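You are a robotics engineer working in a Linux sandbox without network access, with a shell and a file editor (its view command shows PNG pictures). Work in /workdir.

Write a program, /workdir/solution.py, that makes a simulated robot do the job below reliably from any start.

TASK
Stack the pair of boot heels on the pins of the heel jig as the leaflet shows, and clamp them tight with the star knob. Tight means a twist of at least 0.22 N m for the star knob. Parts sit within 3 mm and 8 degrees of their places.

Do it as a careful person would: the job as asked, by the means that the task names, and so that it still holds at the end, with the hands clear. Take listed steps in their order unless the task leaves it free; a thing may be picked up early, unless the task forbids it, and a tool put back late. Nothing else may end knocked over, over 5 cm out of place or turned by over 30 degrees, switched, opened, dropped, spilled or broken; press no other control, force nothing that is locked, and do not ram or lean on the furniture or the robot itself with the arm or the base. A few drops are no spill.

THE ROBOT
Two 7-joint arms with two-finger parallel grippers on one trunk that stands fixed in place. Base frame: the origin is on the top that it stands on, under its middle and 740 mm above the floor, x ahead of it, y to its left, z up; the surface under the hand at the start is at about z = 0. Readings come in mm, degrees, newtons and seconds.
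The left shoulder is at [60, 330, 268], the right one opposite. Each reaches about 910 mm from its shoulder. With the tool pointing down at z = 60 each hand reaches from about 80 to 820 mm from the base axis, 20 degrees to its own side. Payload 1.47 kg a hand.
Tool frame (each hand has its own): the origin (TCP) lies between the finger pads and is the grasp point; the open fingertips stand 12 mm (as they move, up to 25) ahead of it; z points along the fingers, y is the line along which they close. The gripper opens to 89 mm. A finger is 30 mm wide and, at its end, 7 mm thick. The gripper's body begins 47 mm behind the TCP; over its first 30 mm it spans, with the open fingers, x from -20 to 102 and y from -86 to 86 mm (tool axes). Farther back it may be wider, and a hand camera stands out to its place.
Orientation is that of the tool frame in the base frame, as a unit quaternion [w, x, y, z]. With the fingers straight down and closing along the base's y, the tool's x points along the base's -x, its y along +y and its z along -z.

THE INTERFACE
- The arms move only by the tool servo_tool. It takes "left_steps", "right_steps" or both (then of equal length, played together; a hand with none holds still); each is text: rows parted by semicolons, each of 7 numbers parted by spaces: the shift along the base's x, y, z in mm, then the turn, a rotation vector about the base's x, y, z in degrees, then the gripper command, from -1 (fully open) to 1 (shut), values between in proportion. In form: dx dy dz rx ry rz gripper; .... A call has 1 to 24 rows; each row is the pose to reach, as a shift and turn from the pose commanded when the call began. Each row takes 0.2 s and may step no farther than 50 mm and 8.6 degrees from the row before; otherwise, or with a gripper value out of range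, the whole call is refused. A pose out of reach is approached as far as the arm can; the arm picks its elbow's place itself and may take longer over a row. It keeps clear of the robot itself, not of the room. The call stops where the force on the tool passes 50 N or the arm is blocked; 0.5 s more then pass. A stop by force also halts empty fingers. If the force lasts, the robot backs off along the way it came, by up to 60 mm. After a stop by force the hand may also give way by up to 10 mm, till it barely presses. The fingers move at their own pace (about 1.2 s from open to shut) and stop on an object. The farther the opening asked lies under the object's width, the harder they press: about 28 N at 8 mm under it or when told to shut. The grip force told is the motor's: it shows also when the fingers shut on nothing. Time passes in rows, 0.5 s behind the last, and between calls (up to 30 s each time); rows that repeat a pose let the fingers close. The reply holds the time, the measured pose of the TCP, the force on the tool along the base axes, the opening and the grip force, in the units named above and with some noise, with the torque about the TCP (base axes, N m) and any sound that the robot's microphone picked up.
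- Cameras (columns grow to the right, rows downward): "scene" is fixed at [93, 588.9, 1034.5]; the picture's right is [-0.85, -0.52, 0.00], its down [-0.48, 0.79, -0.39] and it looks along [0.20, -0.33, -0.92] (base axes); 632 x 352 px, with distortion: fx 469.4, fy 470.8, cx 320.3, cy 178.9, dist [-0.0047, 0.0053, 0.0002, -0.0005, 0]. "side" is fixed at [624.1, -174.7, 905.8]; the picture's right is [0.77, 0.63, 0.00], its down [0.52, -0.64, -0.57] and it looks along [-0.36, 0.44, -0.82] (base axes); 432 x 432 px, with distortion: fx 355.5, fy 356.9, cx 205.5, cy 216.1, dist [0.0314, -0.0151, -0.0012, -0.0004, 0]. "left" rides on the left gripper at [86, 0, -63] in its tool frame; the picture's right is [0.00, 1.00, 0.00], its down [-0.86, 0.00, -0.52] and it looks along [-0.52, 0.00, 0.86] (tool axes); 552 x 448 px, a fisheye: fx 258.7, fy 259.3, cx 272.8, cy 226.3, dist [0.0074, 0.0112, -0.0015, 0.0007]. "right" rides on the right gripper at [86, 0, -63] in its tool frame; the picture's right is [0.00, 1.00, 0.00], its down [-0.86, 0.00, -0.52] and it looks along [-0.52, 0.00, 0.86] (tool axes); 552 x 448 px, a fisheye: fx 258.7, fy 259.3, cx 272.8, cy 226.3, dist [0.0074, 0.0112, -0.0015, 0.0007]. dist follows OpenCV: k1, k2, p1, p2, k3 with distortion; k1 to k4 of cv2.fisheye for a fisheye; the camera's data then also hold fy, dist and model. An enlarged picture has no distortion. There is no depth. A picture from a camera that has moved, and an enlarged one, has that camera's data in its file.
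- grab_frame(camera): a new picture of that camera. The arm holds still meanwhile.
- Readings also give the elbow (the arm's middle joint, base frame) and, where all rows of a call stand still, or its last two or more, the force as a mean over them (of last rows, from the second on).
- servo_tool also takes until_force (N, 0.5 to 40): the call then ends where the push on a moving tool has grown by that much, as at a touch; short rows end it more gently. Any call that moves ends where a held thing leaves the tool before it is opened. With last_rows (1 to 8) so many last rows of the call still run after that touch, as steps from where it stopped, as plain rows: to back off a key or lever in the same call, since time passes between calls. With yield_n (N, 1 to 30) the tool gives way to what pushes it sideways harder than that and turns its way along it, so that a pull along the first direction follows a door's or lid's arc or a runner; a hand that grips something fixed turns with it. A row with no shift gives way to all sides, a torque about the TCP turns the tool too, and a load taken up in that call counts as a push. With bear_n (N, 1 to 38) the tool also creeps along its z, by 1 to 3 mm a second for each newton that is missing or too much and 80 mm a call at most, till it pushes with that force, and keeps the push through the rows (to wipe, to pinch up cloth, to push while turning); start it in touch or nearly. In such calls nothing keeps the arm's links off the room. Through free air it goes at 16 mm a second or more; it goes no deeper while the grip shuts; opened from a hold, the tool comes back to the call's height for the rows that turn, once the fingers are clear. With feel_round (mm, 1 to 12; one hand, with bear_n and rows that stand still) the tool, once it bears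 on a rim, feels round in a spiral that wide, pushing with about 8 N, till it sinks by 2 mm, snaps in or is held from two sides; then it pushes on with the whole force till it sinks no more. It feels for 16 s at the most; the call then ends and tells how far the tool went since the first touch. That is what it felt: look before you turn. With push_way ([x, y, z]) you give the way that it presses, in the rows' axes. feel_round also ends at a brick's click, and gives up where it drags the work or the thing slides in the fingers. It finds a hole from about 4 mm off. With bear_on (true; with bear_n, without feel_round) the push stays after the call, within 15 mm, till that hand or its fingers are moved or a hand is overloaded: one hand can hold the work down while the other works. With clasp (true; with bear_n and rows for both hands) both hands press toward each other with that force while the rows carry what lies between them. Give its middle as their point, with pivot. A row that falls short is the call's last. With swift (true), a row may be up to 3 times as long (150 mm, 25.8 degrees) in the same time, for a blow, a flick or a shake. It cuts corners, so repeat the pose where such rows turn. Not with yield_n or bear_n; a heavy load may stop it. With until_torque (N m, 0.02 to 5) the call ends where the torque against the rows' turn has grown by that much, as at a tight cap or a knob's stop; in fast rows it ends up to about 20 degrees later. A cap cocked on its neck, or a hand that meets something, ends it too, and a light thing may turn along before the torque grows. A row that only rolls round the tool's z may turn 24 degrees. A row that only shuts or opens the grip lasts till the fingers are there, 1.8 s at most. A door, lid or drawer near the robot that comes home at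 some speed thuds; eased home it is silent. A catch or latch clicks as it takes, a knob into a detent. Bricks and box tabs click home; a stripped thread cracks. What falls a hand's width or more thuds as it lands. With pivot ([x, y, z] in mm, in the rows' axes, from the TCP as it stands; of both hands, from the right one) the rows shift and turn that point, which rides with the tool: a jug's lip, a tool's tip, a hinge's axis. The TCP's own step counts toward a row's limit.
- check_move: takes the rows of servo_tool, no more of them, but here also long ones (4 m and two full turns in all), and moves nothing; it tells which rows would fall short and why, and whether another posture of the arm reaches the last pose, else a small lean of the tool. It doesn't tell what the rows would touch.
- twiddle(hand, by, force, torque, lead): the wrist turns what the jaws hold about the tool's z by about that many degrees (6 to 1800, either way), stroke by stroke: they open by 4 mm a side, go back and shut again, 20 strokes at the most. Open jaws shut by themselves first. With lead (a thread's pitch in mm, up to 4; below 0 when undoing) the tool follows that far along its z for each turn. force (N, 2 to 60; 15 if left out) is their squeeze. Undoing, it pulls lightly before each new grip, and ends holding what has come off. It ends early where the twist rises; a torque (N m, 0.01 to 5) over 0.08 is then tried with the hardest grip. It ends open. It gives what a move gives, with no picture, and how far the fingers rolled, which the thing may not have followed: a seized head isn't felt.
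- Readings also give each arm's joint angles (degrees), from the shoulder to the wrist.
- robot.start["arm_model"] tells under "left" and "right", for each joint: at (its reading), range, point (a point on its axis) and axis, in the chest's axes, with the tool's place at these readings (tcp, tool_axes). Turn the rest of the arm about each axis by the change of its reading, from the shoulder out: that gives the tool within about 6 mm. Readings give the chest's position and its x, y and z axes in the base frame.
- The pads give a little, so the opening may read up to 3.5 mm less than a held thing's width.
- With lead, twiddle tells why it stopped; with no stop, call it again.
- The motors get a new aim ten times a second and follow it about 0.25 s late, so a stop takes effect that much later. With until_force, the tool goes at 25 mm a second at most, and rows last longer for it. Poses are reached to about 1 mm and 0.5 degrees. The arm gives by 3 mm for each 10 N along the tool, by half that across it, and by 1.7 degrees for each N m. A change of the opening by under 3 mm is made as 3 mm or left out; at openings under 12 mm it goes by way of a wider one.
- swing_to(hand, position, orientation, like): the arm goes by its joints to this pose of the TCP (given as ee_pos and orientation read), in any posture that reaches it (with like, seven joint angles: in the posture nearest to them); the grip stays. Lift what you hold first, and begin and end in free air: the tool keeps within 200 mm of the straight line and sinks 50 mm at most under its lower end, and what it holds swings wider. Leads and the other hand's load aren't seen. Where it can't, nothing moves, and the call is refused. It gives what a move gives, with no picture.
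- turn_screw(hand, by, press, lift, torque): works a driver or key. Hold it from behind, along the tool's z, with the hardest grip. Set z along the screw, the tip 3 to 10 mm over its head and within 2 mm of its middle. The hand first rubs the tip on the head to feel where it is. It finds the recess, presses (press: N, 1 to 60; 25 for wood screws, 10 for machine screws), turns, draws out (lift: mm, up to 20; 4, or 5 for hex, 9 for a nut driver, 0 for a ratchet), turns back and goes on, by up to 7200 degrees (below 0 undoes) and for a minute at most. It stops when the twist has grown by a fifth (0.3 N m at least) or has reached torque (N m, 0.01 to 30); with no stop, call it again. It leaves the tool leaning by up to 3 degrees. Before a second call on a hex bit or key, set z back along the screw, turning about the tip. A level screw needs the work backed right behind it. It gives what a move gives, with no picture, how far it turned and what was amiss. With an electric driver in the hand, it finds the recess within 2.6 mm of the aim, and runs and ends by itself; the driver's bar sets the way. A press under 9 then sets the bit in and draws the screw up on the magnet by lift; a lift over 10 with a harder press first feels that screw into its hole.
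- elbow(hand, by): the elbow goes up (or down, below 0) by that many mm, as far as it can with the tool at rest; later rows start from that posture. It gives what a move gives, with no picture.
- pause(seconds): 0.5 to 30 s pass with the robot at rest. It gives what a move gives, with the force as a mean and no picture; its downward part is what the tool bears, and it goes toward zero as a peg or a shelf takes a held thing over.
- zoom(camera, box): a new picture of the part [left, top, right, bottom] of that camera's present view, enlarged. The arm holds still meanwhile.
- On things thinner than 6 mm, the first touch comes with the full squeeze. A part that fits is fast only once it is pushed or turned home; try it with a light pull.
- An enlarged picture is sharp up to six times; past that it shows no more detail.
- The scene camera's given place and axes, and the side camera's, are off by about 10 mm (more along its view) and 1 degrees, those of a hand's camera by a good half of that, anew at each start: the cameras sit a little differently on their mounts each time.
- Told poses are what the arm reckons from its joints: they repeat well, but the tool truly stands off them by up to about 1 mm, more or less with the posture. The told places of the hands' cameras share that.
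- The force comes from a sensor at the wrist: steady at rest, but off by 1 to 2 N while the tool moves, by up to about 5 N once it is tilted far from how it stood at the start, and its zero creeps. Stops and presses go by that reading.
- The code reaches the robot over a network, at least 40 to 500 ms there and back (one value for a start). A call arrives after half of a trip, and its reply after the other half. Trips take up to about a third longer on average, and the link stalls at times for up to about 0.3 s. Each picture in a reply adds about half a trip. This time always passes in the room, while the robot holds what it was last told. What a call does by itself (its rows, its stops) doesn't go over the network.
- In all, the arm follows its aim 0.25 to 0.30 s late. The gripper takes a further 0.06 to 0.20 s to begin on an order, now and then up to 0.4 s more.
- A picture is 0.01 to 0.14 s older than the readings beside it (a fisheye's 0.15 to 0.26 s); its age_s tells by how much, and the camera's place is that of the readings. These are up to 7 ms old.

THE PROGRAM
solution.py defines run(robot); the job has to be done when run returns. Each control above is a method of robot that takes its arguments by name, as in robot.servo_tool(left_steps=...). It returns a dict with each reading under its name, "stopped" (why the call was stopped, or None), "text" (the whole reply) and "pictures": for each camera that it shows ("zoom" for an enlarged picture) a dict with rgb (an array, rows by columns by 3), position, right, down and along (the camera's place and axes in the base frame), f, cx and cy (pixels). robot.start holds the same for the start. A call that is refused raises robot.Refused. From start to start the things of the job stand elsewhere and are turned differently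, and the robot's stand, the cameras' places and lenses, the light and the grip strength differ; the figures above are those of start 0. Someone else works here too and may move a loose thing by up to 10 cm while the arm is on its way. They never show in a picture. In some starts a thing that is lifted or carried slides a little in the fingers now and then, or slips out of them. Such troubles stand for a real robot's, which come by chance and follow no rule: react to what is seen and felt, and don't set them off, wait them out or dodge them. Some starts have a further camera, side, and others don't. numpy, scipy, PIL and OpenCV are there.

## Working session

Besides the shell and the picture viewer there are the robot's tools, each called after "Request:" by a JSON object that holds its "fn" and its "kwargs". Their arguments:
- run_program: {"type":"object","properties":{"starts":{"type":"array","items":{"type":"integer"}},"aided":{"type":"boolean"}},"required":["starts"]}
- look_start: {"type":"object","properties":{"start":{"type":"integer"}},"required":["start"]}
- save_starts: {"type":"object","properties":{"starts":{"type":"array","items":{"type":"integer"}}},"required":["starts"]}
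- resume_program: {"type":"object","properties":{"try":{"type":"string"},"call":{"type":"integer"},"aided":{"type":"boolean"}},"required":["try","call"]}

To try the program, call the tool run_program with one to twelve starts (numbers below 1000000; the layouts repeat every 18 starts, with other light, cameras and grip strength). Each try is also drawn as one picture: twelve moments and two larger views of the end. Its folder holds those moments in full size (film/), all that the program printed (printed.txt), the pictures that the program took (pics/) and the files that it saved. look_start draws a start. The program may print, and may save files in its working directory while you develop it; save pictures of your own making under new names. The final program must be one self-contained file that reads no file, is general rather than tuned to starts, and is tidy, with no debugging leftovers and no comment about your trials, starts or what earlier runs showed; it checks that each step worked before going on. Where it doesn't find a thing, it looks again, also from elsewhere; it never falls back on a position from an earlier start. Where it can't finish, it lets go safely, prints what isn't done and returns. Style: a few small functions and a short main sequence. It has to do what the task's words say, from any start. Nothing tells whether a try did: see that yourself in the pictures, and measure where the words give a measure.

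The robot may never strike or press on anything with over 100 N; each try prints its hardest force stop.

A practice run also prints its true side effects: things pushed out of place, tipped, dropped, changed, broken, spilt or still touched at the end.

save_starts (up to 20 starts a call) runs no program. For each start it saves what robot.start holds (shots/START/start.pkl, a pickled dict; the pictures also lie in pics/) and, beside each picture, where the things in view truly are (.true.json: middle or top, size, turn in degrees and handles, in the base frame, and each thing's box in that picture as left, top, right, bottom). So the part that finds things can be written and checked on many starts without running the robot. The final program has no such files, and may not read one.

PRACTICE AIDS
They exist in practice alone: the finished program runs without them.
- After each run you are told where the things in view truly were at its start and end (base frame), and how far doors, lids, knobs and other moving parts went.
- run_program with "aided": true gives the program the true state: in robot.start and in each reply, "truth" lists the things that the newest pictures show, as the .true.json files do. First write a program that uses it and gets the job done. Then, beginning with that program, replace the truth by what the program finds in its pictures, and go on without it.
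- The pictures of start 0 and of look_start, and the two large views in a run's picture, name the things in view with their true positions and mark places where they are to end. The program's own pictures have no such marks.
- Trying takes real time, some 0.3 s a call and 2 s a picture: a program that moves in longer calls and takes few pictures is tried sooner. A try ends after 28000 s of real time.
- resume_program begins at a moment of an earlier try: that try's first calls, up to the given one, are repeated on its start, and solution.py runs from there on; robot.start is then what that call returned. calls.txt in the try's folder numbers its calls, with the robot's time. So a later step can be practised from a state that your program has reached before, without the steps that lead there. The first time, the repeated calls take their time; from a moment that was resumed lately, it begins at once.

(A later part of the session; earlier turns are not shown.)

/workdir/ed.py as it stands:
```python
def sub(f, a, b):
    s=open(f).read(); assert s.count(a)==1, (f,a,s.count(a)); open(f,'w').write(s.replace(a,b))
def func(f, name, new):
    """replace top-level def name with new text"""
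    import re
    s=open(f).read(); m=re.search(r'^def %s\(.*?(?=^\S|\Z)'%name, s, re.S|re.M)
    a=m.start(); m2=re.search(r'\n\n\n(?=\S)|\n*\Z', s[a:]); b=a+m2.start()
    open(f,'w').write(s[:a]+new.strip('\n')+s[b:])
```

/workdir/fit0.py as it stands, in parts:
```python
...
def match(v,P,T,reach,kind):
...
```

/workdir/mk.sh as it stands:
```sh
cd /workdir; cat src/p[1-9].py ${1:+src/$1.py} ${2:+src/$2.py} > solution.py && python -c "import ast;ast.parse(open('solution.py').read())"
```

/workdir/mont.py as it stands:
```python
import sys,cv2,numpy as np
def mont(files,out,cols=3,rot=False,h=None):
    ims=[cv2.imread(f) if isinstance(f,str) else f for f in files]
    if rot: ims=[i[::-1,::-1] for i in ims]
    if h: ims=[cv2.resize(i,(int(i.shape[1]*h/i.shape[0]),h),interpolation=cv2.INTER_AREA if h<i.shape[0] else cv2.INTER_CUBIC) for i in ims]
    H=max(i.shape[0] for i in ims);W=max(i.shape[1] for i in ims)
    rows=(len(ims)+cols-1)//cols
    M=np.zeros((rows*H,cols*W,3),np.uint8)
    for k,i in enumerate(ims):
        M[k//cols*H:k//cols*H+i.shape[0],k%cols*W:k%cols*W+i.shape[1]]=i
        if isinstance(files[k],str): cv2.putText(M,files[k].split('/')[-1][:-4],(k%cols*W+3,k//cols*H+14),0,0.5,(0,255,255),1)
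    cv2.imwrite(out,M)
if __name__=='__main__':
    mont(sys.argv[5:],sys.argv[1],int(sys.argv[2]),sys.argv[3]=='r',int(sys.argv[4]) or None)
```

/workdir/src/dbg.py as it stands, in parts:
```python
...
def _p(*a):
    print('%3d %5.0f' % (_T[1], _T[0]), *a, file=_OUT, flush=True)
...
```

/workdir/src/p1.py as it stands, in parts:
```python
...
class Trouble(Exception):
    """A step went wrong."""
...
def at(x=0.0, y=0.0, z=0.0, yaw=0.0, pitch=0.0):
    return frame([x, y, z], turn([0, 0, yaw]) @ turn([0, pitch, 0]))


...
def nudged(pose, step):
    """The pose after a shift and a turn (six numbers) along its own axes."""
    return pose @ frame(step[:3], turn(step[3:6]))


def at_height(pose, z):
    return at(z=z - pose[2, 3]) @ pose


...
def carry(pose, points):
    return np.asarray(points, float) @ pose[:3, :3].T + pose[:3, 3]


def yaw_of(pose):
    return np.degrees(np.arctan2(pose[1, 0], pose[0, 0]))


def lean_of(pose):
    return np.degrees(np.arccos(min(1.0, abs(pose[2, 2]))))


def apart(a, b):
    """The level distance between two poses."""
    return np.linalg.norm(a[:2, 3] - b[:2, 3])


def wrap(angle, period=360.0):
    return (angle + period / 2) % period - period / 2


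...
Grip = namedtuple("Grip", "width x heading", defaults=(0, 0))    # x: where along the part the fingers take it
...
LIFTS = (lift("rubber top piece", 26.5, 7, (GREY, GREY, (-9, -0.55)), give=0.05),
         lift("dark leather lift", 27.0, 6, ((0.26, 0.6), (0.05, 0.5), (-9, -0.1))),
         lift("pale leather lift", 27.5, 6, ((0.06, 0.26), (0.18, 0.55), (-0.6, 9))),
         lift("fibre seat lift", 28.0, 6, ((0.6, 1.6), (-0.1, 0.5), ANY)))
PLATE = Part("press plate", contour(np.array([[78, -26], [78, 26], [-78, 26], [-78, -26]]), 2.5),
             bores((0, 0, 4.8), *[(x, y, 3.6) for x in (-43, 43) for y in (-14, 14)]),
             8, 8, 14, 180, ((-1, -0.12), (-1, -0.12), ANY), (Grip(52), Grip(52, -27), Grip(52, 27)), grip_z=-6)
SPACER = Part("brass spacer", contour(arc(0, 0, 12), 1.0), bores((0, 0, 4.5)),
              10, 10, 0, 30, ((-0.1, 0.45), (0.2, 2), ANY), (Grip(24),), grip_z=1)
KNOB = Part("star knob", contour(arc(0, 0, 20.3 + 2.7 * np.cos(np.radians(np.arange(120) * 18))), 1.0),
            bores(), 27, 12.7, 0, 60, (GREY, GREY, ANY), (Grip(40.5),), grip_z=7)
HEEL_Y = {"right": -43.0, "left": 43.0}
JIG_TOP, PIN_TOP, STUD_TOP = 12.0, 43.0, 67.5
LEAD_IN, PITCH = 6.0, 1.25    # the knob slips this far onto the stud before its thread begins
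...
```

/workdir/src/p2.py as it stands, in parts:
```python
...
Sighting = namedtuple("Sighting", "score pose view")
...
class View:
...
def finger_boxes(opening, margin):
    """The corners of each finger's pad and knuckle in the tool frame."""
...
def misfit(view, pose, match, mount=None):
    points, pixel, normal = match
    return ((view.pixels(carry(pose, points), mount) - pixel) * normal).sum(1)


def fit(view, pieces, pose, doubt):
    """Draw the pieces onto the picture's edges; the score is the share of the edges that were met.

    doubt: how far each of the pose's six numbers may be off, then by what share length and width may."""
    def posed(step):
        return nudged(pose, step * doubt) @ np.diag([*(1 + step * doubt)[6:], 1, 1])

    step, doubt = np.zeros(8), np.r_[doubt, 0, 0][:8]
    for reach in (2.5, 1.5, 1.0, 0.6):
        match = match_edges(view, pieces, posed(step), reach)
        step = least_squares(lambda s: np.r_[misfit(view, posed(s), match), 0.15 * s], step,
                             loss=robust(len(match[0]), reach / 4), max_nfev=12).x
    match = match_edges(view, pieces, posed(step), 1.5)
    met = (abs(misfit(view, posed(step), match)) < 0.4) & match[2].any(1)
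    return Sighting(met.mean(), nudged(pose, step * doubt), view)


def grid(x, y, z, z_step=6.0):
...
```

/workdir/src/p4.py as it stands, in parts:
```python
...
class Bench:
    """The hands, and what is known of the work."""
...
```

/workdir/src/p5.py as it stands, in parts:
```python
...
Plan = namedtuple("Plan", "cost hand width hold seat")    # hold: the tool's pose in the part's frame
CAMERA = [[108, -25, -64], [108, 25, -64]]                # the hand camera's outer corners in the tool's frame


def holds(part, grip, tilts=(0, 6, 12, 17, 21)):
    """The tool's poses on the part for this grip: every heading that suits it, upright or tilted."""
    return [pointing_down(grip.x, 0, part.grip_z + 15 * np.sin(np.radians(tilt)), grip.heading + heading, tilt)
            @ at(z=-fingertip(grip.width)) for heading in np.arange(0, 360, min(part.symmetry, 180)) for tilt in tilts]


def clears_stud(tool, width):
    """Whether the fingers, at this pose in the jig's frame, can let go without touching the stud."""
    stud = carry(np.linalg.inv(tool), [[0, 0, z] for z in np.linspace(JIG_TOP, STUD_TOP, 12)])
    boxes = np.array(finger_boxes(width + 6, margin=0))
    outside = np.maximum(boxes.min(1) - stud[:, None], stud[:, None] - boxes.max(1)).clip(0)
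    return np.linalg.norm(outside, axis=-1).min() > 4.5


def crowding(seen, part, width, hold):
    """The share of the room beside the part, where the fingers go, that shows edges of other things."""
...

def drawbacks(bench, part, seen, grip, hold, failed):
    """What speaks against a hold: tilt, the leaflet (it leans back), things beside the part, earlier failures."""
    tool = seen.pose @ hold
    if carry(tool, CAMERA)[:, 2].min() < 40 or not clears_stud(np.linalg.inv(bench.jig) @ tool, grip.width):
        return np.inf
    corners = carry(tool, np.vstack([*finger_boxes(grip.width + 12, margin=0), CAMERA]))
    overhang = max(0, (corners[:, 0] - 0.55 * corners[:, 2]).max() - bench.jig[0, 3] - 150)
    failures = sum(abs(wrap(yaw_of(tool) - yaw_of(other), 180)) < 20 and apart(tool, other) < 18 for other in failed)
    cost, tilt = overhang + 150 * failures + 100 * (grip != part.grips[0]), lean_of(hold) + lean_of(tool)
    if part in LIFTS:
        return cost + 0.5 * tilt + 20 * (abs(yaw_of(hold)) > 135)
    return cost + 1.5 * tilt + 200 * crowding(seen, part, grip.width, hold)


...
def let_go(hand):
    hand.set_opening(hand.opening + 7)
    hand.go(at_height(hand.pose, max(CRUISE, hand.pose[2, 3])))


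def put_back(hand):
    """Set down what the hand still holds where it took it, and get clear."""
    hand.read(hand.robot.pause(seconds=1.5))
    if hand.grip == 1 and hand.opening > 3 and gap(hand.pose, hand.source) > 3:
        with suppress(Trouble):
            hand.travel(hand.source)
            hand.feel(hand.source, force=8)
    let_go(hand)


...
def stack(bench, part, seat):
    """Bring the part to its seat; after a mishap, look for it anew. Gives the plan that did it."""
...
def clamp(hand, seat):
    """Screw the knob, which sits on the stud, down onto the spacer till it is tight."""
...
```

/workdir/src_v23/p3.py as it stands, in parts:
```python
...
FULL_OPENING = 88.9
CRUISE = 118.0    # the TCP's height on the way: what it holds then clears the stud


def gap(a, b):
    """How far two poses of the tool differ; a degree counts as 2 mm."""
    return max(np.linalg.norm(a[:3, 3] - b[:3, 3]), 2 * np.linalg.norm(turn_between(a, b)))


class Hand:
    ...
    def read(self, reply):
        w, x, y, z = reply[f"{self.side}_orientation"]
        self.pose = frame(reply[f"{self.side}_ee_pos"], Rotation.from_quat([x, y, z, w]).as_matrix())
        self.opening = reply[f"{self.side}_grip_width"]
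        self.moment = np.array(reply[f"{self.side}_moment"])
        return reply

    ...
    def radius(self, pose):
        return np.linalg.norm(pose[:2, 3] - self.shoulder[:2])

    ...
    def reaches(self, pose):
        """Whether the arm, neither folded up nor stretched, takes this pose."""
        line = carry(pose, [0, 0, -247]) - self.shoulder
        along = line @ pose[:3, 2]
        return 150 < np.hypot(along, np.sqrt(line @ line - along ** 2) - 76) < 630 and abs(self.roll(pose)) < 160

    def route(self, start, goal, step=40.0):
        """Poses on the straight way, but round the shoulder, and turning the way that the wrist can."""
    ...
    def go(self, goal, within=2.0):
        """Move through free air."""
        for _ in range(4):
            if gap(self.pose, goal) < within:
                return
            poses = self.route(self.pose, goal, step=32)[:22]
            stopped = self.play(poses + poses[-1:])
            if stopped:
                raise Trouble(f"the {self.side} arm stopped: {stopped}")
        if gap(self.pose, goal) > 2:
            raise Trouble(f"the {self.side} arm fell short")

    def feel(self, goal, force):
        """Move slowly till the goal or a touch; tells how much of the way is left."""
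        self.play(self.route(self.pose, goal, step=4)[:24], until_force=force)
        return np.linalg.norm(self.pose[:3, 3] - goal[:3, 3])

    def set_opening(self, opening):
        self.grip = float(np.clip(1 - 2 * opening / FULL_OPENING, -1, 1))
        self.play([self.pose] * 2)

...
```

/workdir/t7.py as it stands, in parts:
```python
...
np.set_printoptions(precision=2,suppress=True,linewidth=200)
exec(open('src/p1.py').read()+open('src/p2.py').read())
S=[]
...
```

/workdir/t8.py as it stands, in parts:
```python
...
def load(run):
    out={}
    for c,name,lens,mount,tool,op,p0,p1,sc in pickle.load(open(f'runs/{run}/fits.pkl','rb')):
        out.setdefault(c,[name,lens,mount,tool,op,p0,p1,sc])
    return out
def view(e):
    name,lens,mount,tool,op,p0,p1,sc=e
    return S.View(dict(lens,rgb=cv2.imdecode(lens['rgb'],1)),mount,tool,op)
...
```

Request:
{"fn": "run_program", "kwargs": {"starts": [9]}}

```text
start 9: the program ran to its end; ended at 58 s after 322 calls; force stops 0; side effects: none; picture: runs/026_start9/film.png
truly, at the start (base frame, mm): rubber top piece middle [411.0, 314.0, 25.0], turned -93.0 degrees; rubber top piece middle [232.0, -262.0, 25.0], turned -98.0 degrees; dark leather lift middle [319.0, 223.0, 24.0], turned -87.0 degrees; dark leather lift middle [250.0, -171.0, 24.0], turned -101.0 degrees; pale leather lift middle [319.0, 314.0, 24.0], turned -90.0 degrees; pale leather lift middle [322.0, -279.0, 24.0], turned -101.0 degrees; fibre seat lift middle [410.0, 222.0, 24.0], turned -90.0 degrees; fibre seat lift middle [339.0, -189.0, 24.0], turned -104.0 degrees; press plate middle [416.0, 82.0, 18.0], turned -85.0 degrees; brass spacer middle [90.0, 181.0, 5.0], turned 82.0 degrees; star knob middle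 [455.0, -52.0, 14.0], turned 68.0 degrees; lift board middle [364.0, 268.0, 11.0], turned -90.0 degrees; wooden block middle [416.0, 82.0, 7.0], turned -85.0 degrees; heel leaflet middle [612.0, -63.0, 133.0], turned -93.0 degrees; lift board middle [285.0, -225.0, 11.0], turned -101.0 degrees
truly, at the end (base frame, mm): rubber top piece middle [411.0, 314.0, 25.0], turned -93.0 degrees; rubber top piece middle [232.0, -262.0, 25.0], turned -98.0 degrees; dark leather lift middle [319.0, 223.0, 24.0], turned -87.0 degrees; dark leather lift middle [250.0, -171.0, 24.0], turned -101.0 degrees; pale leather lift middle [319.0, 314.0, 24.0], turned -90.0 degrees; pale leather lift middle [322.0, -279.0, 24.0], turned -101.0 degrees; fibre seat lift middle [410.0, 222.0, 24.0], turned -90.0 degrees; fibre seat lift middle [339.0, -189.0, 24.0], turned -104.0 degrees; press plate middle [416.0, 82.0, 18.0], turned -85.0 degrees; brass spacer middle [90.0, 181.0, 5.0], turned 82.0 degrees; star knob middle [455.0, -52.0, 14.0], turned 68.0 degrees; wooden block middle [416.0, 82.0, 7.0], turned -85.0 degrees; lift board middle [285.0, -225.0, 11.0], turned -101.0 degrees; lift board middle [364.0, 268.0, 11.0], turned -90.0 degrees; heel leaflet middle [612.0, -63.0, 133.0], turned -93.0 degrees; hook punch middle [315.0, -402.0, 31.0], turned 90.0 degrees
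```

```bash
cd /workdir; cut -c10- runs/026_start9/dbg.txt | paste - - - - - - | sed 's/\t/|/g'; python - <<'EOF'
import pickle,re,collections
o=pickle.load(open('runs/026_start9/reach.pkl','rb'))
c=collections.Counter(re.sub(r'-?[\d.]+','#',t[-1])[:330] for t in o if not t[4])
for k,v in c.most_common(6): print(v,k)
EOF
```

```text
 target 90 181|  -20  .r .r .  .r .r .r .r .r|    0  .r .r .  .r .r .r .r .r|   12  .r .r .  .r .r .r .r .r|   21  .r .r Y  Yr Yr .r .r .r|   30  .r .r Y  Yr Yr .r .r .r
 target 110 220|  -20  .r .r .  .r .r .r .r .r|    0  .r .r .  .r .r .r .r .r|   12  .r .r .  .r .r .r .r .r|   21  .r .r .  .r .r .r .r .r|   30  .r .r Y  Yr .r .r .r .r
 target 150 260|  -20  .r .r .  .r .r .r .r .r|    0  .r .r .  .r .r .r .r .r|   12  .r .r .  .r .r .r .r .r|   21  .r .r .  Yr .r .r .r .r|   30  .r .r Y  Yr Yr .  .  .r
 target 200 290|  -20  .r .  .  .r .r .r Yr Yr|    0  .r .r .  Yr Yr .r .r .r|   12  .r .r .  Yr Yr Yr .r .r|   21  .r .r Y  Yr Yr .  .  .r|   30  .r .r Y  Yr Yr .  .  . 
 target 70 60|  -20  .r .r .  .r .r .r .r .r|    0  .r .r .  .r Yr Yr .r .r|   12  .r .r .  .r Yr Yr .r .r|   21  .r .r .  .r Yr Yr .r .r|   30  .r .r .  .r Yr Yr .r .r
 target 92 -201|  -20  .  .  .  Y  .  .  .  . |    0  .  .  .  .  .  .  .  . |   12  .  .  .  .  .  Y  Y  . |   21  .  .  .  .  .  Yr Yr Y |   30  .  .  .  .  Y  Yr Yr Yr
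 target 135 -225|  -20  .  .  Y  .  .  .  .  . |    0  .  .  .  .  .  .  .  . |   12  .  .  .  .  .  Y  Y  . |   21  .  .  .  .  Y  Yr Y  . |   30  .  .  .  .  Yr Yr Yr Y 
 target 190 -280|  -20  Y  Yr Y  .  .  .  .  Y |    0  .  .  .  .  .  .  .  . |   12  .  .  .  .  Y  Y  .  . |   21  .  .  .  Y  Yr Yr Y  . |   30  .  .  .  Yr Yr Yr Yr . 
 END max left elbow 305.1|||||
38 right hand would fall short: row #, # (row #: the arm would meet the other arm; short by # mm and # degrees; no clear posture reaches the last pose from here; it does with the tool turned by [#, #, #] degrees about the base axes)
26 right hand would fall short: row #, # (row #: the arm would meet the robot's body; short by # mm and # degrees; no clear posture reaches the last pose from here; it does with the tool turned by [#, #, #] degrees about the base axes)
23 right hand would fall short: row #, #, # (row #: the arm would meet the other arm; short by # mm and # degrees; no clear posture reaches the last pose from here)
19 right hand would fall short: row #, # (row #: the arm would meet the robot's body; short by # mm and # degrees; no clear posture reaches the last pose from here)
18 right hand would fall short: row #, # (row #: the arm would meet the other arm; short by # mm and # degrees; no clear posture reaches the last pose from here)
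15 right hand would fall short: row # (row #: the arm would meet the robot's body; short by # mm and # degrees; no clear posture reaches the last pose from here)
```

```bash
cd /workdir; for r in 023_start16 023_start17; do grep -B7 -A8 'left the tool' runs/$r/dbg.txt | grep -E 'FIND|exam' | cut -c1-110; done; python - <<'EOF'
from ed import *
sub('src/p3.py','''        if gap(self.pose, goal) > 2:
            raise Trouble(f"the {self.side} arm fell short")''','''        if gap(self.pose, goal) > 12:
            raise Trouble(f"the {self.side} arm fell short")''')
sub('src/p3.py',"line = carry(pose, [0, 0, -247]) - self.shoulder","line = carry(pose, WRIST) - self.shoulder")
sub('src/p3.py',"CRUISE = 118.0    # the TCP's height on the way: what it holds then clears the stud\n","""CRUISE = 118.0    # the TCP's height on the way: what it holds then clears the stud
WRIST, CAMERA = [0, 0, -247], [[108, -25, -64], [108, 25, -64]]    # in the tool's frame; the camera's outer corners
""")
sub('src/p5.py',"CAMERA = [[108, -25, -64], [108, 25, -64]]                # the hand camera's outer corners in the tool's frame\n","")
sub('src/p5.py',"tilts=(0, 6, 12, 17, 21)","tilts=(0, 6, 12, 17, 21, 26)")
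func('src/p5.py','drawbacks','''
def drawbacks(bench, part, seen, grip, hold, failed):
    """What speaks against a hold: the leaflet, which leans back, the arms' columns, tilt, and earlier failures."""
    tool = seen.pose @ hold
    if carry(tool, CAMERA)[:, 2].min() < 35 or not clears_stud(np.linalg.inv(bench.jig) @ tool, grip.width):
        return np.inf
    corners = carry(tool, np.vstack([*finger_boxes(grip.width + 12, margin=0), CAMERA]))
    cost = max(0, (corners[:, 0] - 0.55 * corners[:, 2]).max() - bench.jig[0, 3] - 150)
    cost += sum(max(0, 235 - hand.radius(tool @ at(*WRIST))) for hand in bench.hands)
    cost += 150 * sum(abs(wrap(yaw_of(tool) - yaw_of(other), 180)) < 20 and apart(tool, other) < 18 for other in failed)
    cost += 100 * (grip != part.grips[0]) + (lean_of(hold) + lean_of(tool)) * (0.5 if part in LIFTS else 1.5)
    return cost + (20 * (abs(yaw_of(hold)) > 135) if part in LIFTS else 200 * crowding(seen, part, grip.width, hold))
''')
sub('src/p2.py','''    met = (abs(misfit(view, posed(step), match)) < 0.4) & match[2].any(1)
    return Sighting(met.mean(), nudged(pose, step * doubt), view)''','''    met = (abs(misfit(view, posed(step), match)) < 0.4) & match[2].any(1)
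    eye = carry(np.linalg.inv(posed(step)), view.eye) - [0, 0, pieces[0][0].height]
    edge_on = eye[2] < 0.2 * np.linalg.norm(eye)    # any straight line would suit such a pose
    return Sighting(0.0 if edge_on else met.mean(), nudged(pose, step * doubt), view)''')
sub('src/p5.py','''            hand.feel(hand.source, force=8)
    let_go(hand)''','''            hand.feel(hand.source, force=8)
    with suppress(Trouble):
        let_go(hand)''')
EOF
cat > src/drop.py <<'EOF'


_RNG = np.random.default_rng()
_DROPPED = []
_thread = thread_on
def thread_on(bench, hand, part, held, seat):
    key = len(bench.placed)
    if part not in LIFTS and _DROPPED.count(key) < 2:
        _DROPPED.append(key)
        mode = _RNG.choice(['rise', 'rise', 'way', 'over'])
        if mode == 'rise':
            hand.go(at(z=_RNG.uniform(50, 90)) @ hand.pose)
        else:
            over = at_height(hand.jig @ seat @ np.linalg.inv(held), CRUISE)
            hand.go(at_height(hand.pose, CRUISE))
            way = hand.route(hand.pose, over, step=15)
            hand.go(way[_RNG.integers(len(way))] if mode == 'way' else at(*_RNG.normal(0, 3, 2)) @ over)
        _p('DROP', part.name, mode, (hand.pose @ held)[:3, 3])
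        hand.set_opening(hand.opening + 8)
        raise Trouble('test drop')
    return _thread(bench, hand, part, held, seat)
EOF
sh mk.sh dbg drop
```

```text
285   339 FIND brass spacer 0.96 [ 242.   -102.02    0.  ] 15
290   345   exam 0.98 [ 242.25 -101.49   -1.2 ] [ 0.38  0.45 -1.2   0.11  0.03  0.25]
293   348   exam 1.00 [ 242.43 -101.34   -0.57] [ 0.21  0.09  0.63 -0.11  0.11  0.31]
314   379 FIND brass spacer 0.98 [238.   -48.01   0.  ] 0
319   386   exam 0.98 [238.18 -47.99  -1.33] [ 0.18  0.02 -1.33 -0.02  0.13  0.21]
322   389   exam 1.00 [238.28 -48.07  -0.83] [ 0.11 -0.08  0.5  -0.14 -0.01 -0.15]
263   307 FIND press plate 1.04 [438.     4.64  14.  ] 70
269   314   exam 0.89 [439.13   4.42  13.6 ] [ 0.17 -1.14 -0.4   0.02 -0.08 -0.21]
272   316   exam 0.92 [439.01   4.3   13.35] [-0.15  0.07 -0.25  0.02  0.05 -0.01]
295   348 FIND press plate 1.05 [438.     5.02  14.  ] 70
301   358   exam 0.90 [438.76   5.17  13.59] [ 0.41 -0.66 -0.41 -0.02 -0.09 -0.01]
304   360   exam 0.91 [438.97   5.48  13.58] [ 0.36 -0.09 -0.01  0.01  0.06 -0.05]
```

Request:
{"fn": "run_program", "kwargs": {"starts": [28,29,30,31,32,33]}}

```text
start 28: the program ran to its end; ended at 794 s after 571 calls; force stops 0; side effects: none; picture: runs/027_start28/film.png
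truly, at the start (base frame, mm): rubber top piece middle [312.0, 330.0, 25.0], turned -68.0 degrees; rubber top piece middle [350.0, -296.0, 25.0], turned -74.0 degrees; dark leather lift middle [268.0, 208.0, 24.0], turned -62.0 degrees; dark leather lift middle [329.0, -206.0, 24.0], turned -77.0 degrees; pale leather lift middle [229.0, 291.0, 24.0], turned -65.0 degrees; pale leather lift middle [439.0, -275.0, 24.0], turned -77.0 degrees; fibre seat lift middle [351.0, 247.0, 24.0], turned -65.0 degrees; fibre seat lift middle [418.0, -185.0, 24.0], turned -80.0 degrees; press plate middle [436.0, 33.0, 18.0], turned -92.0 degrees; brass spacer middle [496.0, -56.0, 5.0], turned 159.0 degrees; star knob middle [91.0, -201.0, 14.0], turned -58.0 degrees; heel leaflet middle [626.0, -19.0, 133.0], turned -90.0 degrees; wooden block middle [436.0, 33.0, 7.0], turned -92.0 degrees; lift board middle [290.0, 269.0, 11.0], turned -65.0 degrees; lift board middle [384.0, -241.0, 11.0], turned -77.0 degrees
truly, at the end (base frame, mm): rubber top piece middle [319.0, 33.0, 16.0], turned -90.0 degrees; rubber top piece middle [319.0, -53.0, 16.0], turned -90.0 degrees; dark leather lift middle [319.0, 33.0, 22.0], turned -90.0 degrees; dark leather lift middle [319.0, -53.0, 22.0], turned -90.0 degrees; pale leather lift middle [319.0, 33.0, 28.0], turned -90.0 degrees; pale leather lift middle [318.0, -53.0, 28.0], turned -90.0 degrees; fibre seat lift middle [317.0, 33.0, 34.0], turned -90.0 degrees; fibre seat lift middle [318.0, -53.0, 34.0], turned -90.0 degrees; press plate middle [394.0, 8.0, 11.0], turned -88.0 degrees; brass spacer middle [496.0, -56.0, 5.0], turned 159.0 degrees; star knob middle [91.0, -201.0, 14.0], turned -58.0 degrees
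Looking again: test drop.
Looking again: something is in the way beside the press plate.
Looking again: something is in the way beside the press plate.
Looking again: something is in the way beside the press plate.
Looking again: something is in the way beside the press plate.
Looking again: something is in the way beside the press plate.
Looking again: something is in the way beside the press plate.
Looking again: something is in the way beside the press plate.
Stopped: the press plate could not be put in its place. Still to do: put on the press plate, put on the brass spacer, put on the star knob, tighten the star knob.

start 29: the program ran to its end; ended at 1027 s after 649 calls; force stops 0; side effects: none; picture: runs/027_start29/film.png
truly, at the start (base frame, mm): rubber top piece middle [460.0, 394.0, 25.0], turned -99.0 degrees; rubber top piece middle [163.0, -102.0, 25.0], turned -116.0 degrees; dark leather lift middle [359.0, 311.0, 24.0], turned -93.0 degrees; dark leather lift middle [208.0, -22.0, 24.0], turned -119.0 degrees; pale leather lift middle [368.0, 403.0, 24.0], turned -96.0 degrees; pale leather lift middle [243.0, -147.0, 24.0], turned -119.0 degrees; fibre seat lift middle [450.0, 302.0, 24.0], turned -96.0 degrees; fibre seat lift middle [288.0, -67.0, 24.0], turned -122.0 degrees; press plate middle [437.0, 154.0, 18.0], turned -96.0 degrees; brass spacer middle [126.0, 201.0, 5.0], turned -66.0 degrees; star knob middle [466.0, -26.0, 14.0], turned -96.0 degrees; heel leaflet middle [632.0, 90.0, 133.0], turned -90.0 degrees; wooden block middle [437.0, 154.0, 7.0], turned -96.0 degrees; lift board middle [409.0, 353.0, 11.0], turned -96.0 degrees; lift board middle [225.0, -84.0, 11.0], turned -119.0 degrees;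 die spring middle [421.0, -302.0, 31.0], turned 90.0 degrees
truly, at the end (base frame, mm): rubber top piece middle [319.0, 133.0, 16.0], turned -90.0 degrees; rubber top piece middle [319.0, 47.0, 15.0], turned -90.0 degrees; dark leather lift middle [318.0, 133.0, 22.0], turned -90.0 degrees; dark leather lift middle [319.0, 47.0, 22.0], turned -90.0 degrees; pale leather lift middle [319.0, 133.0, 28.0], turned -90.0 degrees; pale leather lift middle [318.0, 47.0, 28.0], turned -90.0 degrees; fibre seat lift middle [318.0, 133.0, 34.0], turned -90.0 degrees; fibre seat lift middle [318.0, 47.0, 34.0], turned -90.0 degrees; press plate middle [319.0, 91.0, 41.0], turned -90.0 degrees; brass spacer middle [317.0, 89.0, 50.0], turned 9.0 degrees; star knob middle [318.0, 90.0, 68.0], turned 171.0 degrees
Looking again: test drop.
Looking again: test drop.
Looking again: test drop.
Looking again: test drop.
Looking again: test drop.
Looking again: test drop.
Both heels are stacked and clamped tight.

start 30: the program ran to its end; ended at 1189 s after 651 calls; force stops 0; side effects: none; picture: runs/027_start30/film.png
truly, at the start (base frame, mm): rubber top piece middle [367.0, 276.0, 25.0], turned -90.0 degrees; rubber top piece middle [258.0, -274.0, 25.0], turned -92.0 degrees; dark leather lift middle [280.0, 179.0, 24.0], turned -84.0 degrees; dark leather lift middle [265.0, -182.0, 24.0], turned -95.0 degrees; pale leather lift middle [275.0, 270.0, 24.0], turned -87.0 degrees; pale leather lift middle [349.0, -281.0, 24.0], turned -95.0 degrees; fibre seat lift middle [372.0, 184.0, 24.0], turned -87.0 degrees; fibre seat lift middle [357.0, -190.0, 24.0], turned -98.0 degrees; press plate middle [421.0, 26.0, 18.0], turned -86.0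 degrees; brass spacer middle [535.0, -247.0, 5.0], turned -167.0 degrees; star knob middle [475.0, -322.0, 14.0], turned -144.0 degrees; heel leaflet middle [596.0, 37.0, 133.0], turned -93.0 degrees; lift board middle [307.0, -232.0, 11.0], turned -95.0 degrees; lift board middle [323.0, 227.0, 11.0], turned -87.0 degrees; hook punch middle [315.0, -402.0, 31.0], turned 90.0 degrees; die spring middle [421.0, -402.0, 31.0], turned 90.0 degrees
truly, at the end (base frame, mm): rubber top piece middle [319.0, 33.0, 15.0], turned -90.0 degrees; rubber top piece middle [319.0, -53.0, 15.0], turned -90.0 degrees; dark leather lift middle [319.0, 33.0, 22.0], turned -90.0 degrees; dark leather lift middle [319.0, -53.0, 22.0], turned -90.0 degrees; pale leather lift middle [319.0, 33.0, 28.0], turned -90.0 degrees; pale leather lift middle [318.0, -53.0, 28.0], turned -90.0 degrees; fibre seat lift middle [318.0, 33.0, 34.0], turned -89.0 degrees; fibre seat lift middle [318.0, -53.0, 34.0], turned -90.0 degrees; press plate middle [319.0, -9.0, 41.0], turned -90.0 degrees; brass spacer middle [318.0, -10.0, 50.0], turned 136.0 degrees; star knob middle [432.0, -83.0, 16.0], turned -78.0 degrees
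Looking again: test drop.
Looking again: test drop.
Looking again: test drop.
Looking again: test drop.
Looking again: test drop.
Looking again: the star knob is not where it was seen.
Stopped: the star knob was not found. Still to do: put on the star knob, tighten the star knob.

start 31: the program ran to its end; ended at 770 s after 597 calls; force stops 0; side effects: none; picture: runs/027_start31/film.png
truly, at the start (base frame, mm): rubber top piece middle [313.0, 333.0, 25.0], turned -91.0 degrees; rubber top piece middle [220.0, -257.0, 25.0], turned -84.0 degrees; dark leather lift middle [224.0, 238.0, 24.0], turned -85.0 degrees; dark leather lift middle [215.0, -166.0, 24.0], turned -87.0 degrees; pale leather lift middle [221.0, 330.0, 24.0], turned -88.0 degrees; pale leather lift middle [312.0, -253.0, 24.0], turned -87.0 degrees; fibre seat lift middle [316.0, 241.0, 24.0], turned -88.0 degrees; fibre seat lift middle [307.0, -161.0, 24.0], turned -90.0 degrees; press plate middle [373.0, 78.0, 18.0], turned -95.0 degrees; brass spacer middle [194.0, -64.0, 5.0], turned 50.0 degrees; star knob middle [384.0, -48.0, 14.0], turned -56.0 degrees; heel leaflet middle [575.0, 8.0, 133.0], turned -87.0 degrees; wooden block middle [373.0, 78.0, 7.0], turned -95.0 degrees; lift board middle [268.0, 286.0, 11.0], turned -88.0 degrees; lift board middle [263.0, -209.0, 11.0], turned -87.0 degrees
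truly, at the end (base frame, mm): rubber top piece middle [269.0, 83.0, 16.0], turned -90.0 degrees; rubber top piece middle [269.0, -3.0, 16.0], turned -90.0 degrees; dark leather lift middle [269.0, 83.0, 22.0], turned -90.0 degrees; dark leather lift middle [269.0, -3.0, 22.0], turned -90.0 degrees; pale leather lift middle [268.0, 83.0, 28.0], turned -90.0 degrees; pale leather lift middle [268.0, -3.0, 28.0], turned -90.0 degrees; fibre seat lift middle [268.0, 83.0, 34.0], turned -90.0 degrees; fibre seat lift middle [268.0, -3.0, 34.0], turned -91.0 degrees; press plate middle [342.0, 54.0, 11.0], turned -90.0 degrees; brass spacer middle [194.0, -64.0, 5.0], turned 50.0 degrees; star knob middle [384.0, -48.0, 14.0], turned -56.0 degrees
Looking again: test drop.
Looking again: test drop.
Looking again: something is in the way beside the press plate.
Looking again: something is in the way beside the press plate.
Looking again: something is in the way beside the press plate.
Looking again: something is in the way beside the press plate.
Looking again: something is in the way beside the press plate.
Looking again: something is in the way beside the press plate.
Stopped: the press plate could not be put in its place. Still to do: put on the press plate, put on the brass spacer, put on the star knob, tighten the star knob.

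start 32: the program ran to its end; ended at 790 s after 614 calls; force stops 0; side effects: none; picture: runs/027_start32/film.png
truly, at the start (base frame, mm): rubber top piece middle [207.0, 210.0, 25.0], turned -79.0 degrees; rubber top piece middle [249.0, -340.0, 25.0], turned -88.0 degrees; dark leather lift middle [140.0, 98.0, 24.0], turned -73.0 degrees; dark leather lift middle [251.0, -248.0, 24.0], turned -91.0 degrees; pale leather lift middle [118.0, 187.0, 24.0], turned -76.0 degrees; pale leather lift middle [340.0, -342.0, 24.0], turned -91.0 degrees; fibre seat lift middle [229.0, 120.0, 24.0], turned -76.0 degrees; fibre seat lift middle [342.0, -250.0, 24.0], turned -94.0 degrees; press plate middle [367.0, -29.0, 18.0], turned -89.0 degrees; brass spacer middle [92.0, -52.0, 5.0], turned -138.0 degrees; star knob middle [369.0, -148.0, 14.0], turned 14.0 degrees; heel leaflet middle [579.0, -90.0, 133.0], turned -88.0 degrees; wooden block middle [367.0, -29.0, 7.0], turned -89.0 degrees; lift board middle [173.0, 154.0, 11.0], turned -76.0 degrees
truly, at the end (base frame, mm): rubber top piece middle [269.0, -17.0, 15.0], turned -90.0 degrees; rubber top piece middle [269.0, -103.0, 15.0], turned -90.0 degrees; dark leather lift middle [269.0, -17.0, 22.0], turned -90.0 degrees; dark leather lift middle [269.0, -103.0, 22.0], turned -90.0 degrees; pale leather lift middle [268.0, -17.0, 28.0], turned -90.0 degrees; pale leather lift middle [268.0, -103.0, 28.0], turned -90.0 degrees; fibre seat lift middle [268.0, -17.0, 34.0], turned -90.0 degrees; fibre seat lift middle [269.0, -103.0, 34.0], turned -90.0 degrees; press plate middle [269.0, -59.0, 41.0], turned -90.0 degrees; brass spacer middle [268.0, -59.0, 50.0], turned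 -154.0 degrees; star knob middle [85.0, -83.0, 14.0], turned 172.0 degrees
Looking again: test drop.
Looking again: test drop.
Looking again: something is in the way beside the press plate.
Looking again: test drop.
Looking again: test drop.
Looking again: test drop.
Stopped: the star knob was not found. Still to do: put on the star knob, tighten the star knob.

start 33: the program ran to its end; ended at 698 s after 549 calls; force stops 0; side effects: none; picture: runs/027_start33/film.png
truly, at the start (base frame, mm): rubber top piece middle [324.0, 294.0, 25.0], turned -104.0 degrees; rubber top piece middle [291.0, -278.0, 25.0], turned -94.0 degrees; dark leather lift middle [216.0, 221.0, 24.0], turned -98.0 degrees; dark leather lift middle [303.0, -187.0, 24.0], turned -97.0 degrees; pale leather lift middle [234.0, 311.0, 24.0], turned -101.0 degrees; pale leather lift middle [382.0, -290.0, 24.0], turned -97.0 degrees; fibre seat lift middle [306.0, 204.0, 24.0], turned -101.0 degrees; fibre seat lift middle [393.0, -199.0, 24.0], turned -100.0 degrees; press plate middle [446.0, -39.0, 18.0], turned -110.0 degrees; brass spacer middle [420.0, 191.0, 5.0], turned 64.0 degrees; star knob middle [209.0, 46.0, 14.0], turned -140.0 degrees; heel leaflet middle [618.0, 14.0, 133.0], turned -87.0 degrees; wooden block middle [446.0, -39.0, 7.0], turned -110.0 degrees; lift board middle [270.0, 258.0, 11.0], turned -101.0 degrees
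truly, at the end (base frame, mm): rubber top piece middle [319.0, 33.0, 16.0], turned -90.0 degrees; rubber top piece middle [319.0, -53.0, 16.0], turned -90.0 degrees; dark leather lift middle [319.0, 33.0, 22.0], turned -90.0 degrees; dark leather lift middle [319.0, -53.0, 22.0], turned -90.0 degrees; pale leather lift middle [318.0, 33.0, 28.0], turned -90.0 degrees; pale leather lift middle [318.0, -53.0, 28.0], turned -90.0 degrees; fibre seat lift middle [318.0, 33.0, 34.0], turned -90.0 degrees; fibre seat lift middle [318.0, -53.0, 34.0], turned -92.0 degrees; press plate middle [394.0, -35.0, 11.0], turned -92.0 degrees; brass spacer middle [420.0, 191.0, 5.0], turned 64.0 degrees; star knob middle [209.0, 46.0, 14.0], turned -140.0 degrees
Looking again: test drop.
Looking again: something is in the way beside the press plate.
Looking again: something is in the way beside the press plate.
Looking again: something is in the way beside the press plate.
Looking again: something is in the way beside the press plate.
Looking again: something is in the way beside the press plate.
Looking again: something is in the way beside the press plate.
Looking again: something is in the way beside the press plate.
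Stopped: the press plate could not be put in its place. Still to do: put on the press plate, put on the brass spacer, put on the star knob, tighten the star knob.
```

```bash
cd /workdir; for s in 28 31 33; do echo == $s; sed -n '/DROP press/,$p' runs/027_start$s/dbg.txt | grep -E 'DROP|plan|exam|feel' | cut -c1-125 | head -12; done; for s in 30 32; do echo == $s; sed -n '/DROP star/,$p' runs/027_start$s/dbg.txt | grep -E 'DROP|FIND|exam' | cut -c1-125 | head -8; done; grep -h -A12 'DROP' runs/027_start*/dbg.txt | grep -E 'DROP (brass|star)' | cut -c1-80
```

```text
== 28
300   406 DROP press plate over [321.99  -6.73 101.77]
320   433   plan right cost 66 w 52 head 90 tilt 6 seat 90
324   441   exam 0.94 [393.62   8.67   7.49] [ 0.58 -1.62 -6.51 13.72 -0.68  2.45] lean 14
325   441   plan right cost 74 w 52 head 92 tilt 0 seat 90
329   446   exam 0.96 [393.86   8.31   6.79] [-0.38 -0.38 -0.63  0.63  0.21 -0.09] lean 14
331   452   feel left [ 0.48  0.19 -0.54] F [ 0.2 -0.2 -0.3]
333   453   exam 0.99 [393.59   8.52   6.54] [ 0.22  0.19 -0.3  -0.52  0.15  0.  ] lean 14
335   456   feel left [ 5.36  0.09 22.33] F [-0.2  0.3  1.2]
355   484   plan right cost 165 w 52 head 92 tilt 0 seat 90
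359   492   exam 0.90 [393.61   8.36   7.32] [-0.32  0.4  -6.68 13.54 -1.1   0.37] lean 14
360   492   plan right cost 167 w 52 head 92 tilt 0 seat 90
364   497   exam 0.93 [393.92   8.16   6.74] [-0.22 -0.42 -0.49  0.94  0.31 -0.21] lean 15
== 31
306   384 DROP press plate rise [372.58  77.29  66.16]
328   412   plan right cost 19 w 52 head 86 tilt 0 seat 90
333   421   exam 0.93 [372.48  77.28  13.09] [-1.62 -0.61 -0.91  0.    0.   -0.44] lean 0
334   425   feel left [ 0.02  0.32 -0.01] F [0.5 0.  0.2]
336   426   exam 0.93 [372.44  77.29  13.39] [-0.    0.05  0.3   0.    0.    0.07] lean 0
341   433   feel left [ 0.26  0.01 -0.01] F [0.5 0.  0.2]
345   438 DROP press plate way [320.55  58.31 100.59]
374   473   plan right cost 75 w 52 head 92 tilt 12 seat 90
379   481   exam 0.93 [341.88  54.38   7.37] [ 0.68  4.1  -6.63 14.58 -0.75 -0.7 ] lean 15
380   481   plan right cost 55 w 52 head 91 tilt 0 seat 90
384   485   exam 0.94 [342.45  54.46   6.74] [ 0.06 -0.72 -0.47  0.67  0.14 -0.03] lean 15
386   491   feel left [-0.25  0.42 -0.13] F [ 0.6  0.2 -0.2]
== 33
285   345 DROP press plate way [360.12 -18.74 101.03]
305   370   plan right cost 75 w 52 head 88 tilt 0 seat 90
309   378   exam 0.87 [393.32 -34.08   7.68] [-0.25 -3.33 -6.32 14.17 -0.71  0.73] lean 14
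310   378   plan right cost 97 w 52 head 88 tilt 0 seat 90
314   382   exam 0.95 [393.71 -34.4    6.61] [-0.33 -0.65 -0.94  1.38  0.68 -0.27] lean 16
316   388   feel left [ 0.22 -0.65 -0.14] F [ 0.   0.  -0.3]
318   389   exam 0.93 [393.67 -34.79   6.36] [-0.39 -0.04 -0.25 -0.45  0.2  -0.01] lean 15
323   394   feel left [ 6.99  0.05 23.1 ] F [-0.6 -0.6  1. ]
343   420   plan right cost 162 w 52 head 88 tilt 0 seat 90
347   428   exam 0.83 [393.21 -34.11   7.21] [-1.42  0.73 -6.79 14.15 -0.71  0.48] lean 14
348   428   plan right cost 166 w 52 head 88 tilt 0 seat 90
352   432   exam 0.94 [393.41 -34.62   6.33] [-0.51 -0.42 -0.79  1.13  0.71 -0.25] lean 15
== 30
492   859 DROP star knob over [321.35 -10.79  87.83]
574  1027 FIND star knob 0.67 [430.   -82.15   0.  ] 23
581  1039   !! examine the star knob is not where it was seen
== 32
552   697 DROP star knob over [263.15 -59.56  86.66]
432   569 DROP brass spacer way [224.11 142.38  85.68]
467   619 DROP brass spacer rise [224.52 144.7   82.67]
537   712 DROP star knob way [442.72  -6.39  86.55]
577   765 DROP star knob rise [443.1   -6.72  75.26]
379   650 DROP brass spacer rise [ 536.25 -246.09   65.66]
421   731 DROP brass spacer over [314.36  -8.47  90.16]
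492   859 DROP star knob over [321.35 -10.79  87.83]
436   541 DROP brass spacer way [121.79 -52.5   89.79]
470   589 DROP brass spacer rise [121.25 -52.76  69.48]
552   697 DROP star knob over [263.15 -59.56  86.66]
```

```bash
cd /workdir; f() { sed -n "/DROP $2/,\$p" runs/027_start$1/dbg.txt | grep exam | sed -n ${3}p | awk '{printf "runs/027_start'$1'/fit_%03d.jpg",$1}'; }; python mont.py v/a.png 4 r 370 $(f 28 press 1) $(f 31 press 4) $(f 33 press 1) $(f 30 star 1)
```

```text
(no output)
```

View /workdir/v/a.png

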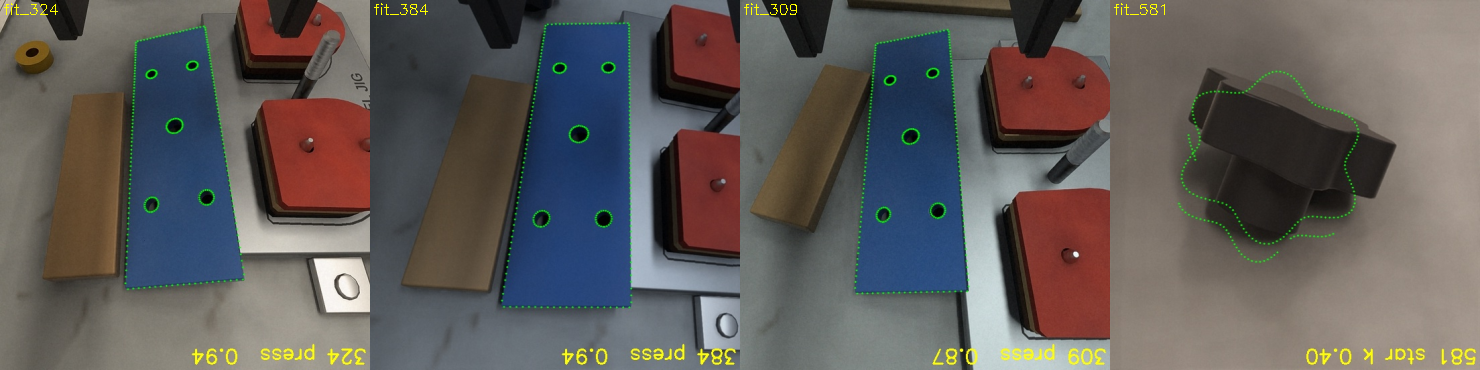

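```bash
cd /workdir; python - <<'EOF'
from ed import *
sub('src/p1.py',"(Grip(52), Grip(52, -27), Grip(52, 27)), grip_z=-6)","tuple(Grip(52, x) for x in (0, -60, 60)), grip_z=-6)")
EOF
cat > src/resume.py <<'EOF'


def _resume(robot):
    import re
    run, count = open('/workdir/resume.txt').read().split()[:2]
    start = pickle.load(open('/workdir/shots/0/start.pkl', 'rb'))
    pics = {side: robot.grab_frame(camera=side)['pictures'][side] for side in ('left', 'right')}
    start.update(robot.pause(seconds=0.5)); start['pictures'] = pics
    class R:
        def __getattr__(s, k): return start if k == 'start' else getattr(robot, k)
    bench = Bench(R())
    for line in open(f'/workdir/runs/{run}/dbg.txt'):
        if ' cal ' in line:
            v = [float(x) for x in re.findall(r'-?\d+\.?\d*', line)[2:]]
            h = bench.hands['left' in line]
            h.mount[:], h.jig = v[:6], at(v[6], v[7], 0, v[8])
    bench.jig, bench.at_work = bench.hands[0].jig, min(bench.hands, key=lambda h: h.pose[2, 3])
    for h in bench.hands: h.fence = bench.jig[0, 3] + 100
    steps, z = [], JIG_TOP
    for part in LIFTS:
        steps += [(part, at(0, y, z)) for y in HEEL_Y.values()]
        z += part.height
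    steps += [(PLATE, at(z=z, yaw=90)), (SPACER, at(z=z + PLATE.height)), (KNOB, at(z=STUD_TOP - LEAD_IN))]
    bench.placed = steps[:int(count)]
    return bench, steps[int(count):]
_look0 = look_in_hand
def look_in_hand(hand, part, held):
    r = _look0(hand, part, held); _p('    F', hand.last[hand.side + '_ft_force'], hand.moment); return r
def _run(robot):
    bench, steps = _resume(robot)
    more = int(open('/workdir/resume.txt').read().split()[2])
    for part, seat in steps[:more]:
        plan = stack(bench, part, seat)
    if more >= len(steps): clamp(plan.hand, plan.seat)
EOF
echo 027_start28 8 1 > resume.txt; sh mk.sh dbg resume; sed -n 300,312p runs/027_start28/calls.txt | tr '\n' ';'
```

```text
300 406.4 s servo_tool;301 407.7 s servo_tool;302 409.9 s pause;303 411.1 s servo_tool;304 412.2 s servo_tool;305 413.4 s pause;306 413.6 s zoom;307 416.4 s swing_to;308 417.6 s pause;309 417.7 s zoom;310 419.7 s swing_to;311 419.9 s grab_frame;312 424.4 s swing_to;
```

Request:
{"fn": "resume_program", "kwargs": {"try": "runs/027_start28", "call": 310}}

```text
start 28: the program ran to its end; ended at 533 s after 80 calls; force stops 0; side effects: none; picture: runs/028_start28/film.png
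truly, at the start (base frame, mm): rubber top piece middle [312.0, 330.0, 25.0], turned -68.0 degrees; rubber top piece middle [350.0, -296.0, 25.0], turned -74.0 degrees; dark leather lift middle [268.0, 208.0, 24.0], turned -62.0 degrees; dark leather lift middle [329.0, -206.0, 24.0], turned -77.0 degrees; pale leather lift middle [229.0, 291.0, 24.0], turned -65.0 degrees; pale leather lift middle [439.0, -275.0, 24.0], turned -77.0 degrees; fibre seat lift middle [351.0, 247.0, 24.0], turned -65.0 degrees; fibre seat lift middle [418.0, -185.0, 24.0], turned -80.0 degrees; press plate middle [436.0, 33.0, 18.0], turned -92.0 degrees; brass spacer middle [496.0, -56.0, 5.0], turned 159.0 degrees; star knob middle [91.0, -201.0, 14.0], turned -58.0 degrees; heel leaflet middle [626.0, -19.0, 133.0], turned -90.0 degrees; wooden block middle [436.0, 33.0, 7.0], turned -92.0 degrees; lift board middle [290.0, 269.0, 11.0], turned -65.0 degrees; lift board middle [384.0, -241.0, 11.0], turned -77.0 degrees
truly, at the end (base frame, mm): rubber top piece middle [319.0, 33.0, 15.0], turned -90.0 degrees; rubber top piece middle [319.0, -53.0, 15.0], turned -90.0 degrees; dark leather lift middle [319.0, 33.0, 22.0], turned -90.0 degrees; dark leather lift middle [319.0, -53.0, 22.0], turned -90.0 degrees; pale leather lift middle [319.0, 33.0, 28.0], turned -90.0 degrees; pale leather lift middle [318.0, -53.0, 28.0], turned -90.0 degrees; fibre seat lift middle [317.0, 34.0, 34.0], turned -90.0 degrees; fibre seat lift middle [318.0, -53.0, 34.0], turned -90.0 degrees; press plate middle [318.0, -10.0, 41.0], turned -90.0 degrees; brass spacer middle [496.0, -56.0, 5.0], turned 159.0 degrees; star knob middle [91.0, -201.0, 14.0], turned -58.0 degrees; wooden block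 middle [439.0, 34.0, 7.0], turned -87.0 degrees; lift board middle [384.0, -241.0, 11.0], turned -77.0 degrees; heel leaflet middle [626.0, -19.0, 133.0], turned -90.0 degrees; hook punch middle [315.0, -402.0, 31.0], turned 90.0 degrees; eyelet die middle [261.0, -402.0, 22.0], turned 90.0 degrees
Looking again: something is in the way beside the press plate.
```

```bash
cd /workdir; d=$(ls -d runs/* | tail -1); echo $d; cut -c1-140 $d/dbg.txt | grep -v fetch | tail -36
```

```text
runs/028_start28
 13   437 survey ['right']
 13   437 FIND press plate 0.95 [394.     7.49  14.  ] 92
 14   437   plan right cost 76 w 52 head 92 tilt 12 seat 90
 18   446   exam 0.96 [393.64   8.54   7.39] [ 1.06  0.32 -6.61 13.85 -0.87  0.27] lean 14
 19   446   plan right cost 74 w 52 head 92 tilt 0 seat 90
 23   450   exam 0.93 [393.9    8.38   6.57] [-0.18 -0.44 -0.73  0.51  0.15 -0.08] lean 14
 25   456   feel left [-0.78 -0.39  0.59] F [ 0.2 -0.4 -0.4]
 27   457   exam 0.97 [393.84   8.27   6.66] [-0.11  0.08  0.07 -0.55  0.12 -0.  ] lean 14
 32   464     stopped: stopped in row 4 (right hand): the force on the tool changed by as much as was asked; the commanded pose now lies on 
 32   464   feel left [ 6.01  0.23 22.52] F [-0.4  0.   1.1]
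 32   464   !! grasp something is in the way beside the press plate
 45   485 survey ['right']
 45   485 FIND press plate 0.94 [392.     8.49  14.  ] 90
 46   485   plan right cost 128 w 52 head 90 tilt 0 seat 90
 50   494   exam 0.85 [393.9    8.     6.94] [-0.49 -1.9  -7.06 12.48 -0.35  2.45] lean 12
 51   494   plan right cost 148 w 52 head 92 tilt 0 seat 90
 55   499   exam 0.92 [393.96   8.14   6.63] [ 0.14 -0.13 -0.29  1.96 -0.05 -0.05] lean 14
 57   505   feel left [-0.34  0.03  0.01] F [ 0.1 -0.3 -0.6]
 59   506   exam 0.90 [394.08   8.23   6.51] [ 0.08 -0.15 -0.09 -0.6  -0.   -0.02] lean 14
 60   508     stopped: stopped in row 7 (right hand): the force on the tool changed by as much as was asked; the commanded pose now lies on 
 60   508   feel left [2.33 0.63 9.34] F [-0.7 -0.1  0.7]
 62   512   grasp w 52.1
 66   516   jig 0.72 [-0.79  0.08  0.31  0.    0.    0.05]
 70   520   inhand 0.78 [ 0.42 -0.88 -0.22 -0.45  0.23  0.27] w 52.1
 70   520     F [0.1, -0.2, -2.3] [-0.08  0.01  0.01]
 75   528   feel left [0.21 0.1  0.32] F [ 0.1 -0.2 -2.2]
 80   533   seated True 0.86 [-0.02  0.22 -0.69 -0.07  0.1   0.04]
 80   533 END max left elbow 306.1
```

```bash
cd /workdir; sh mk.sh dbg; cp -r src src_v29
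```

```text
(no output)
```

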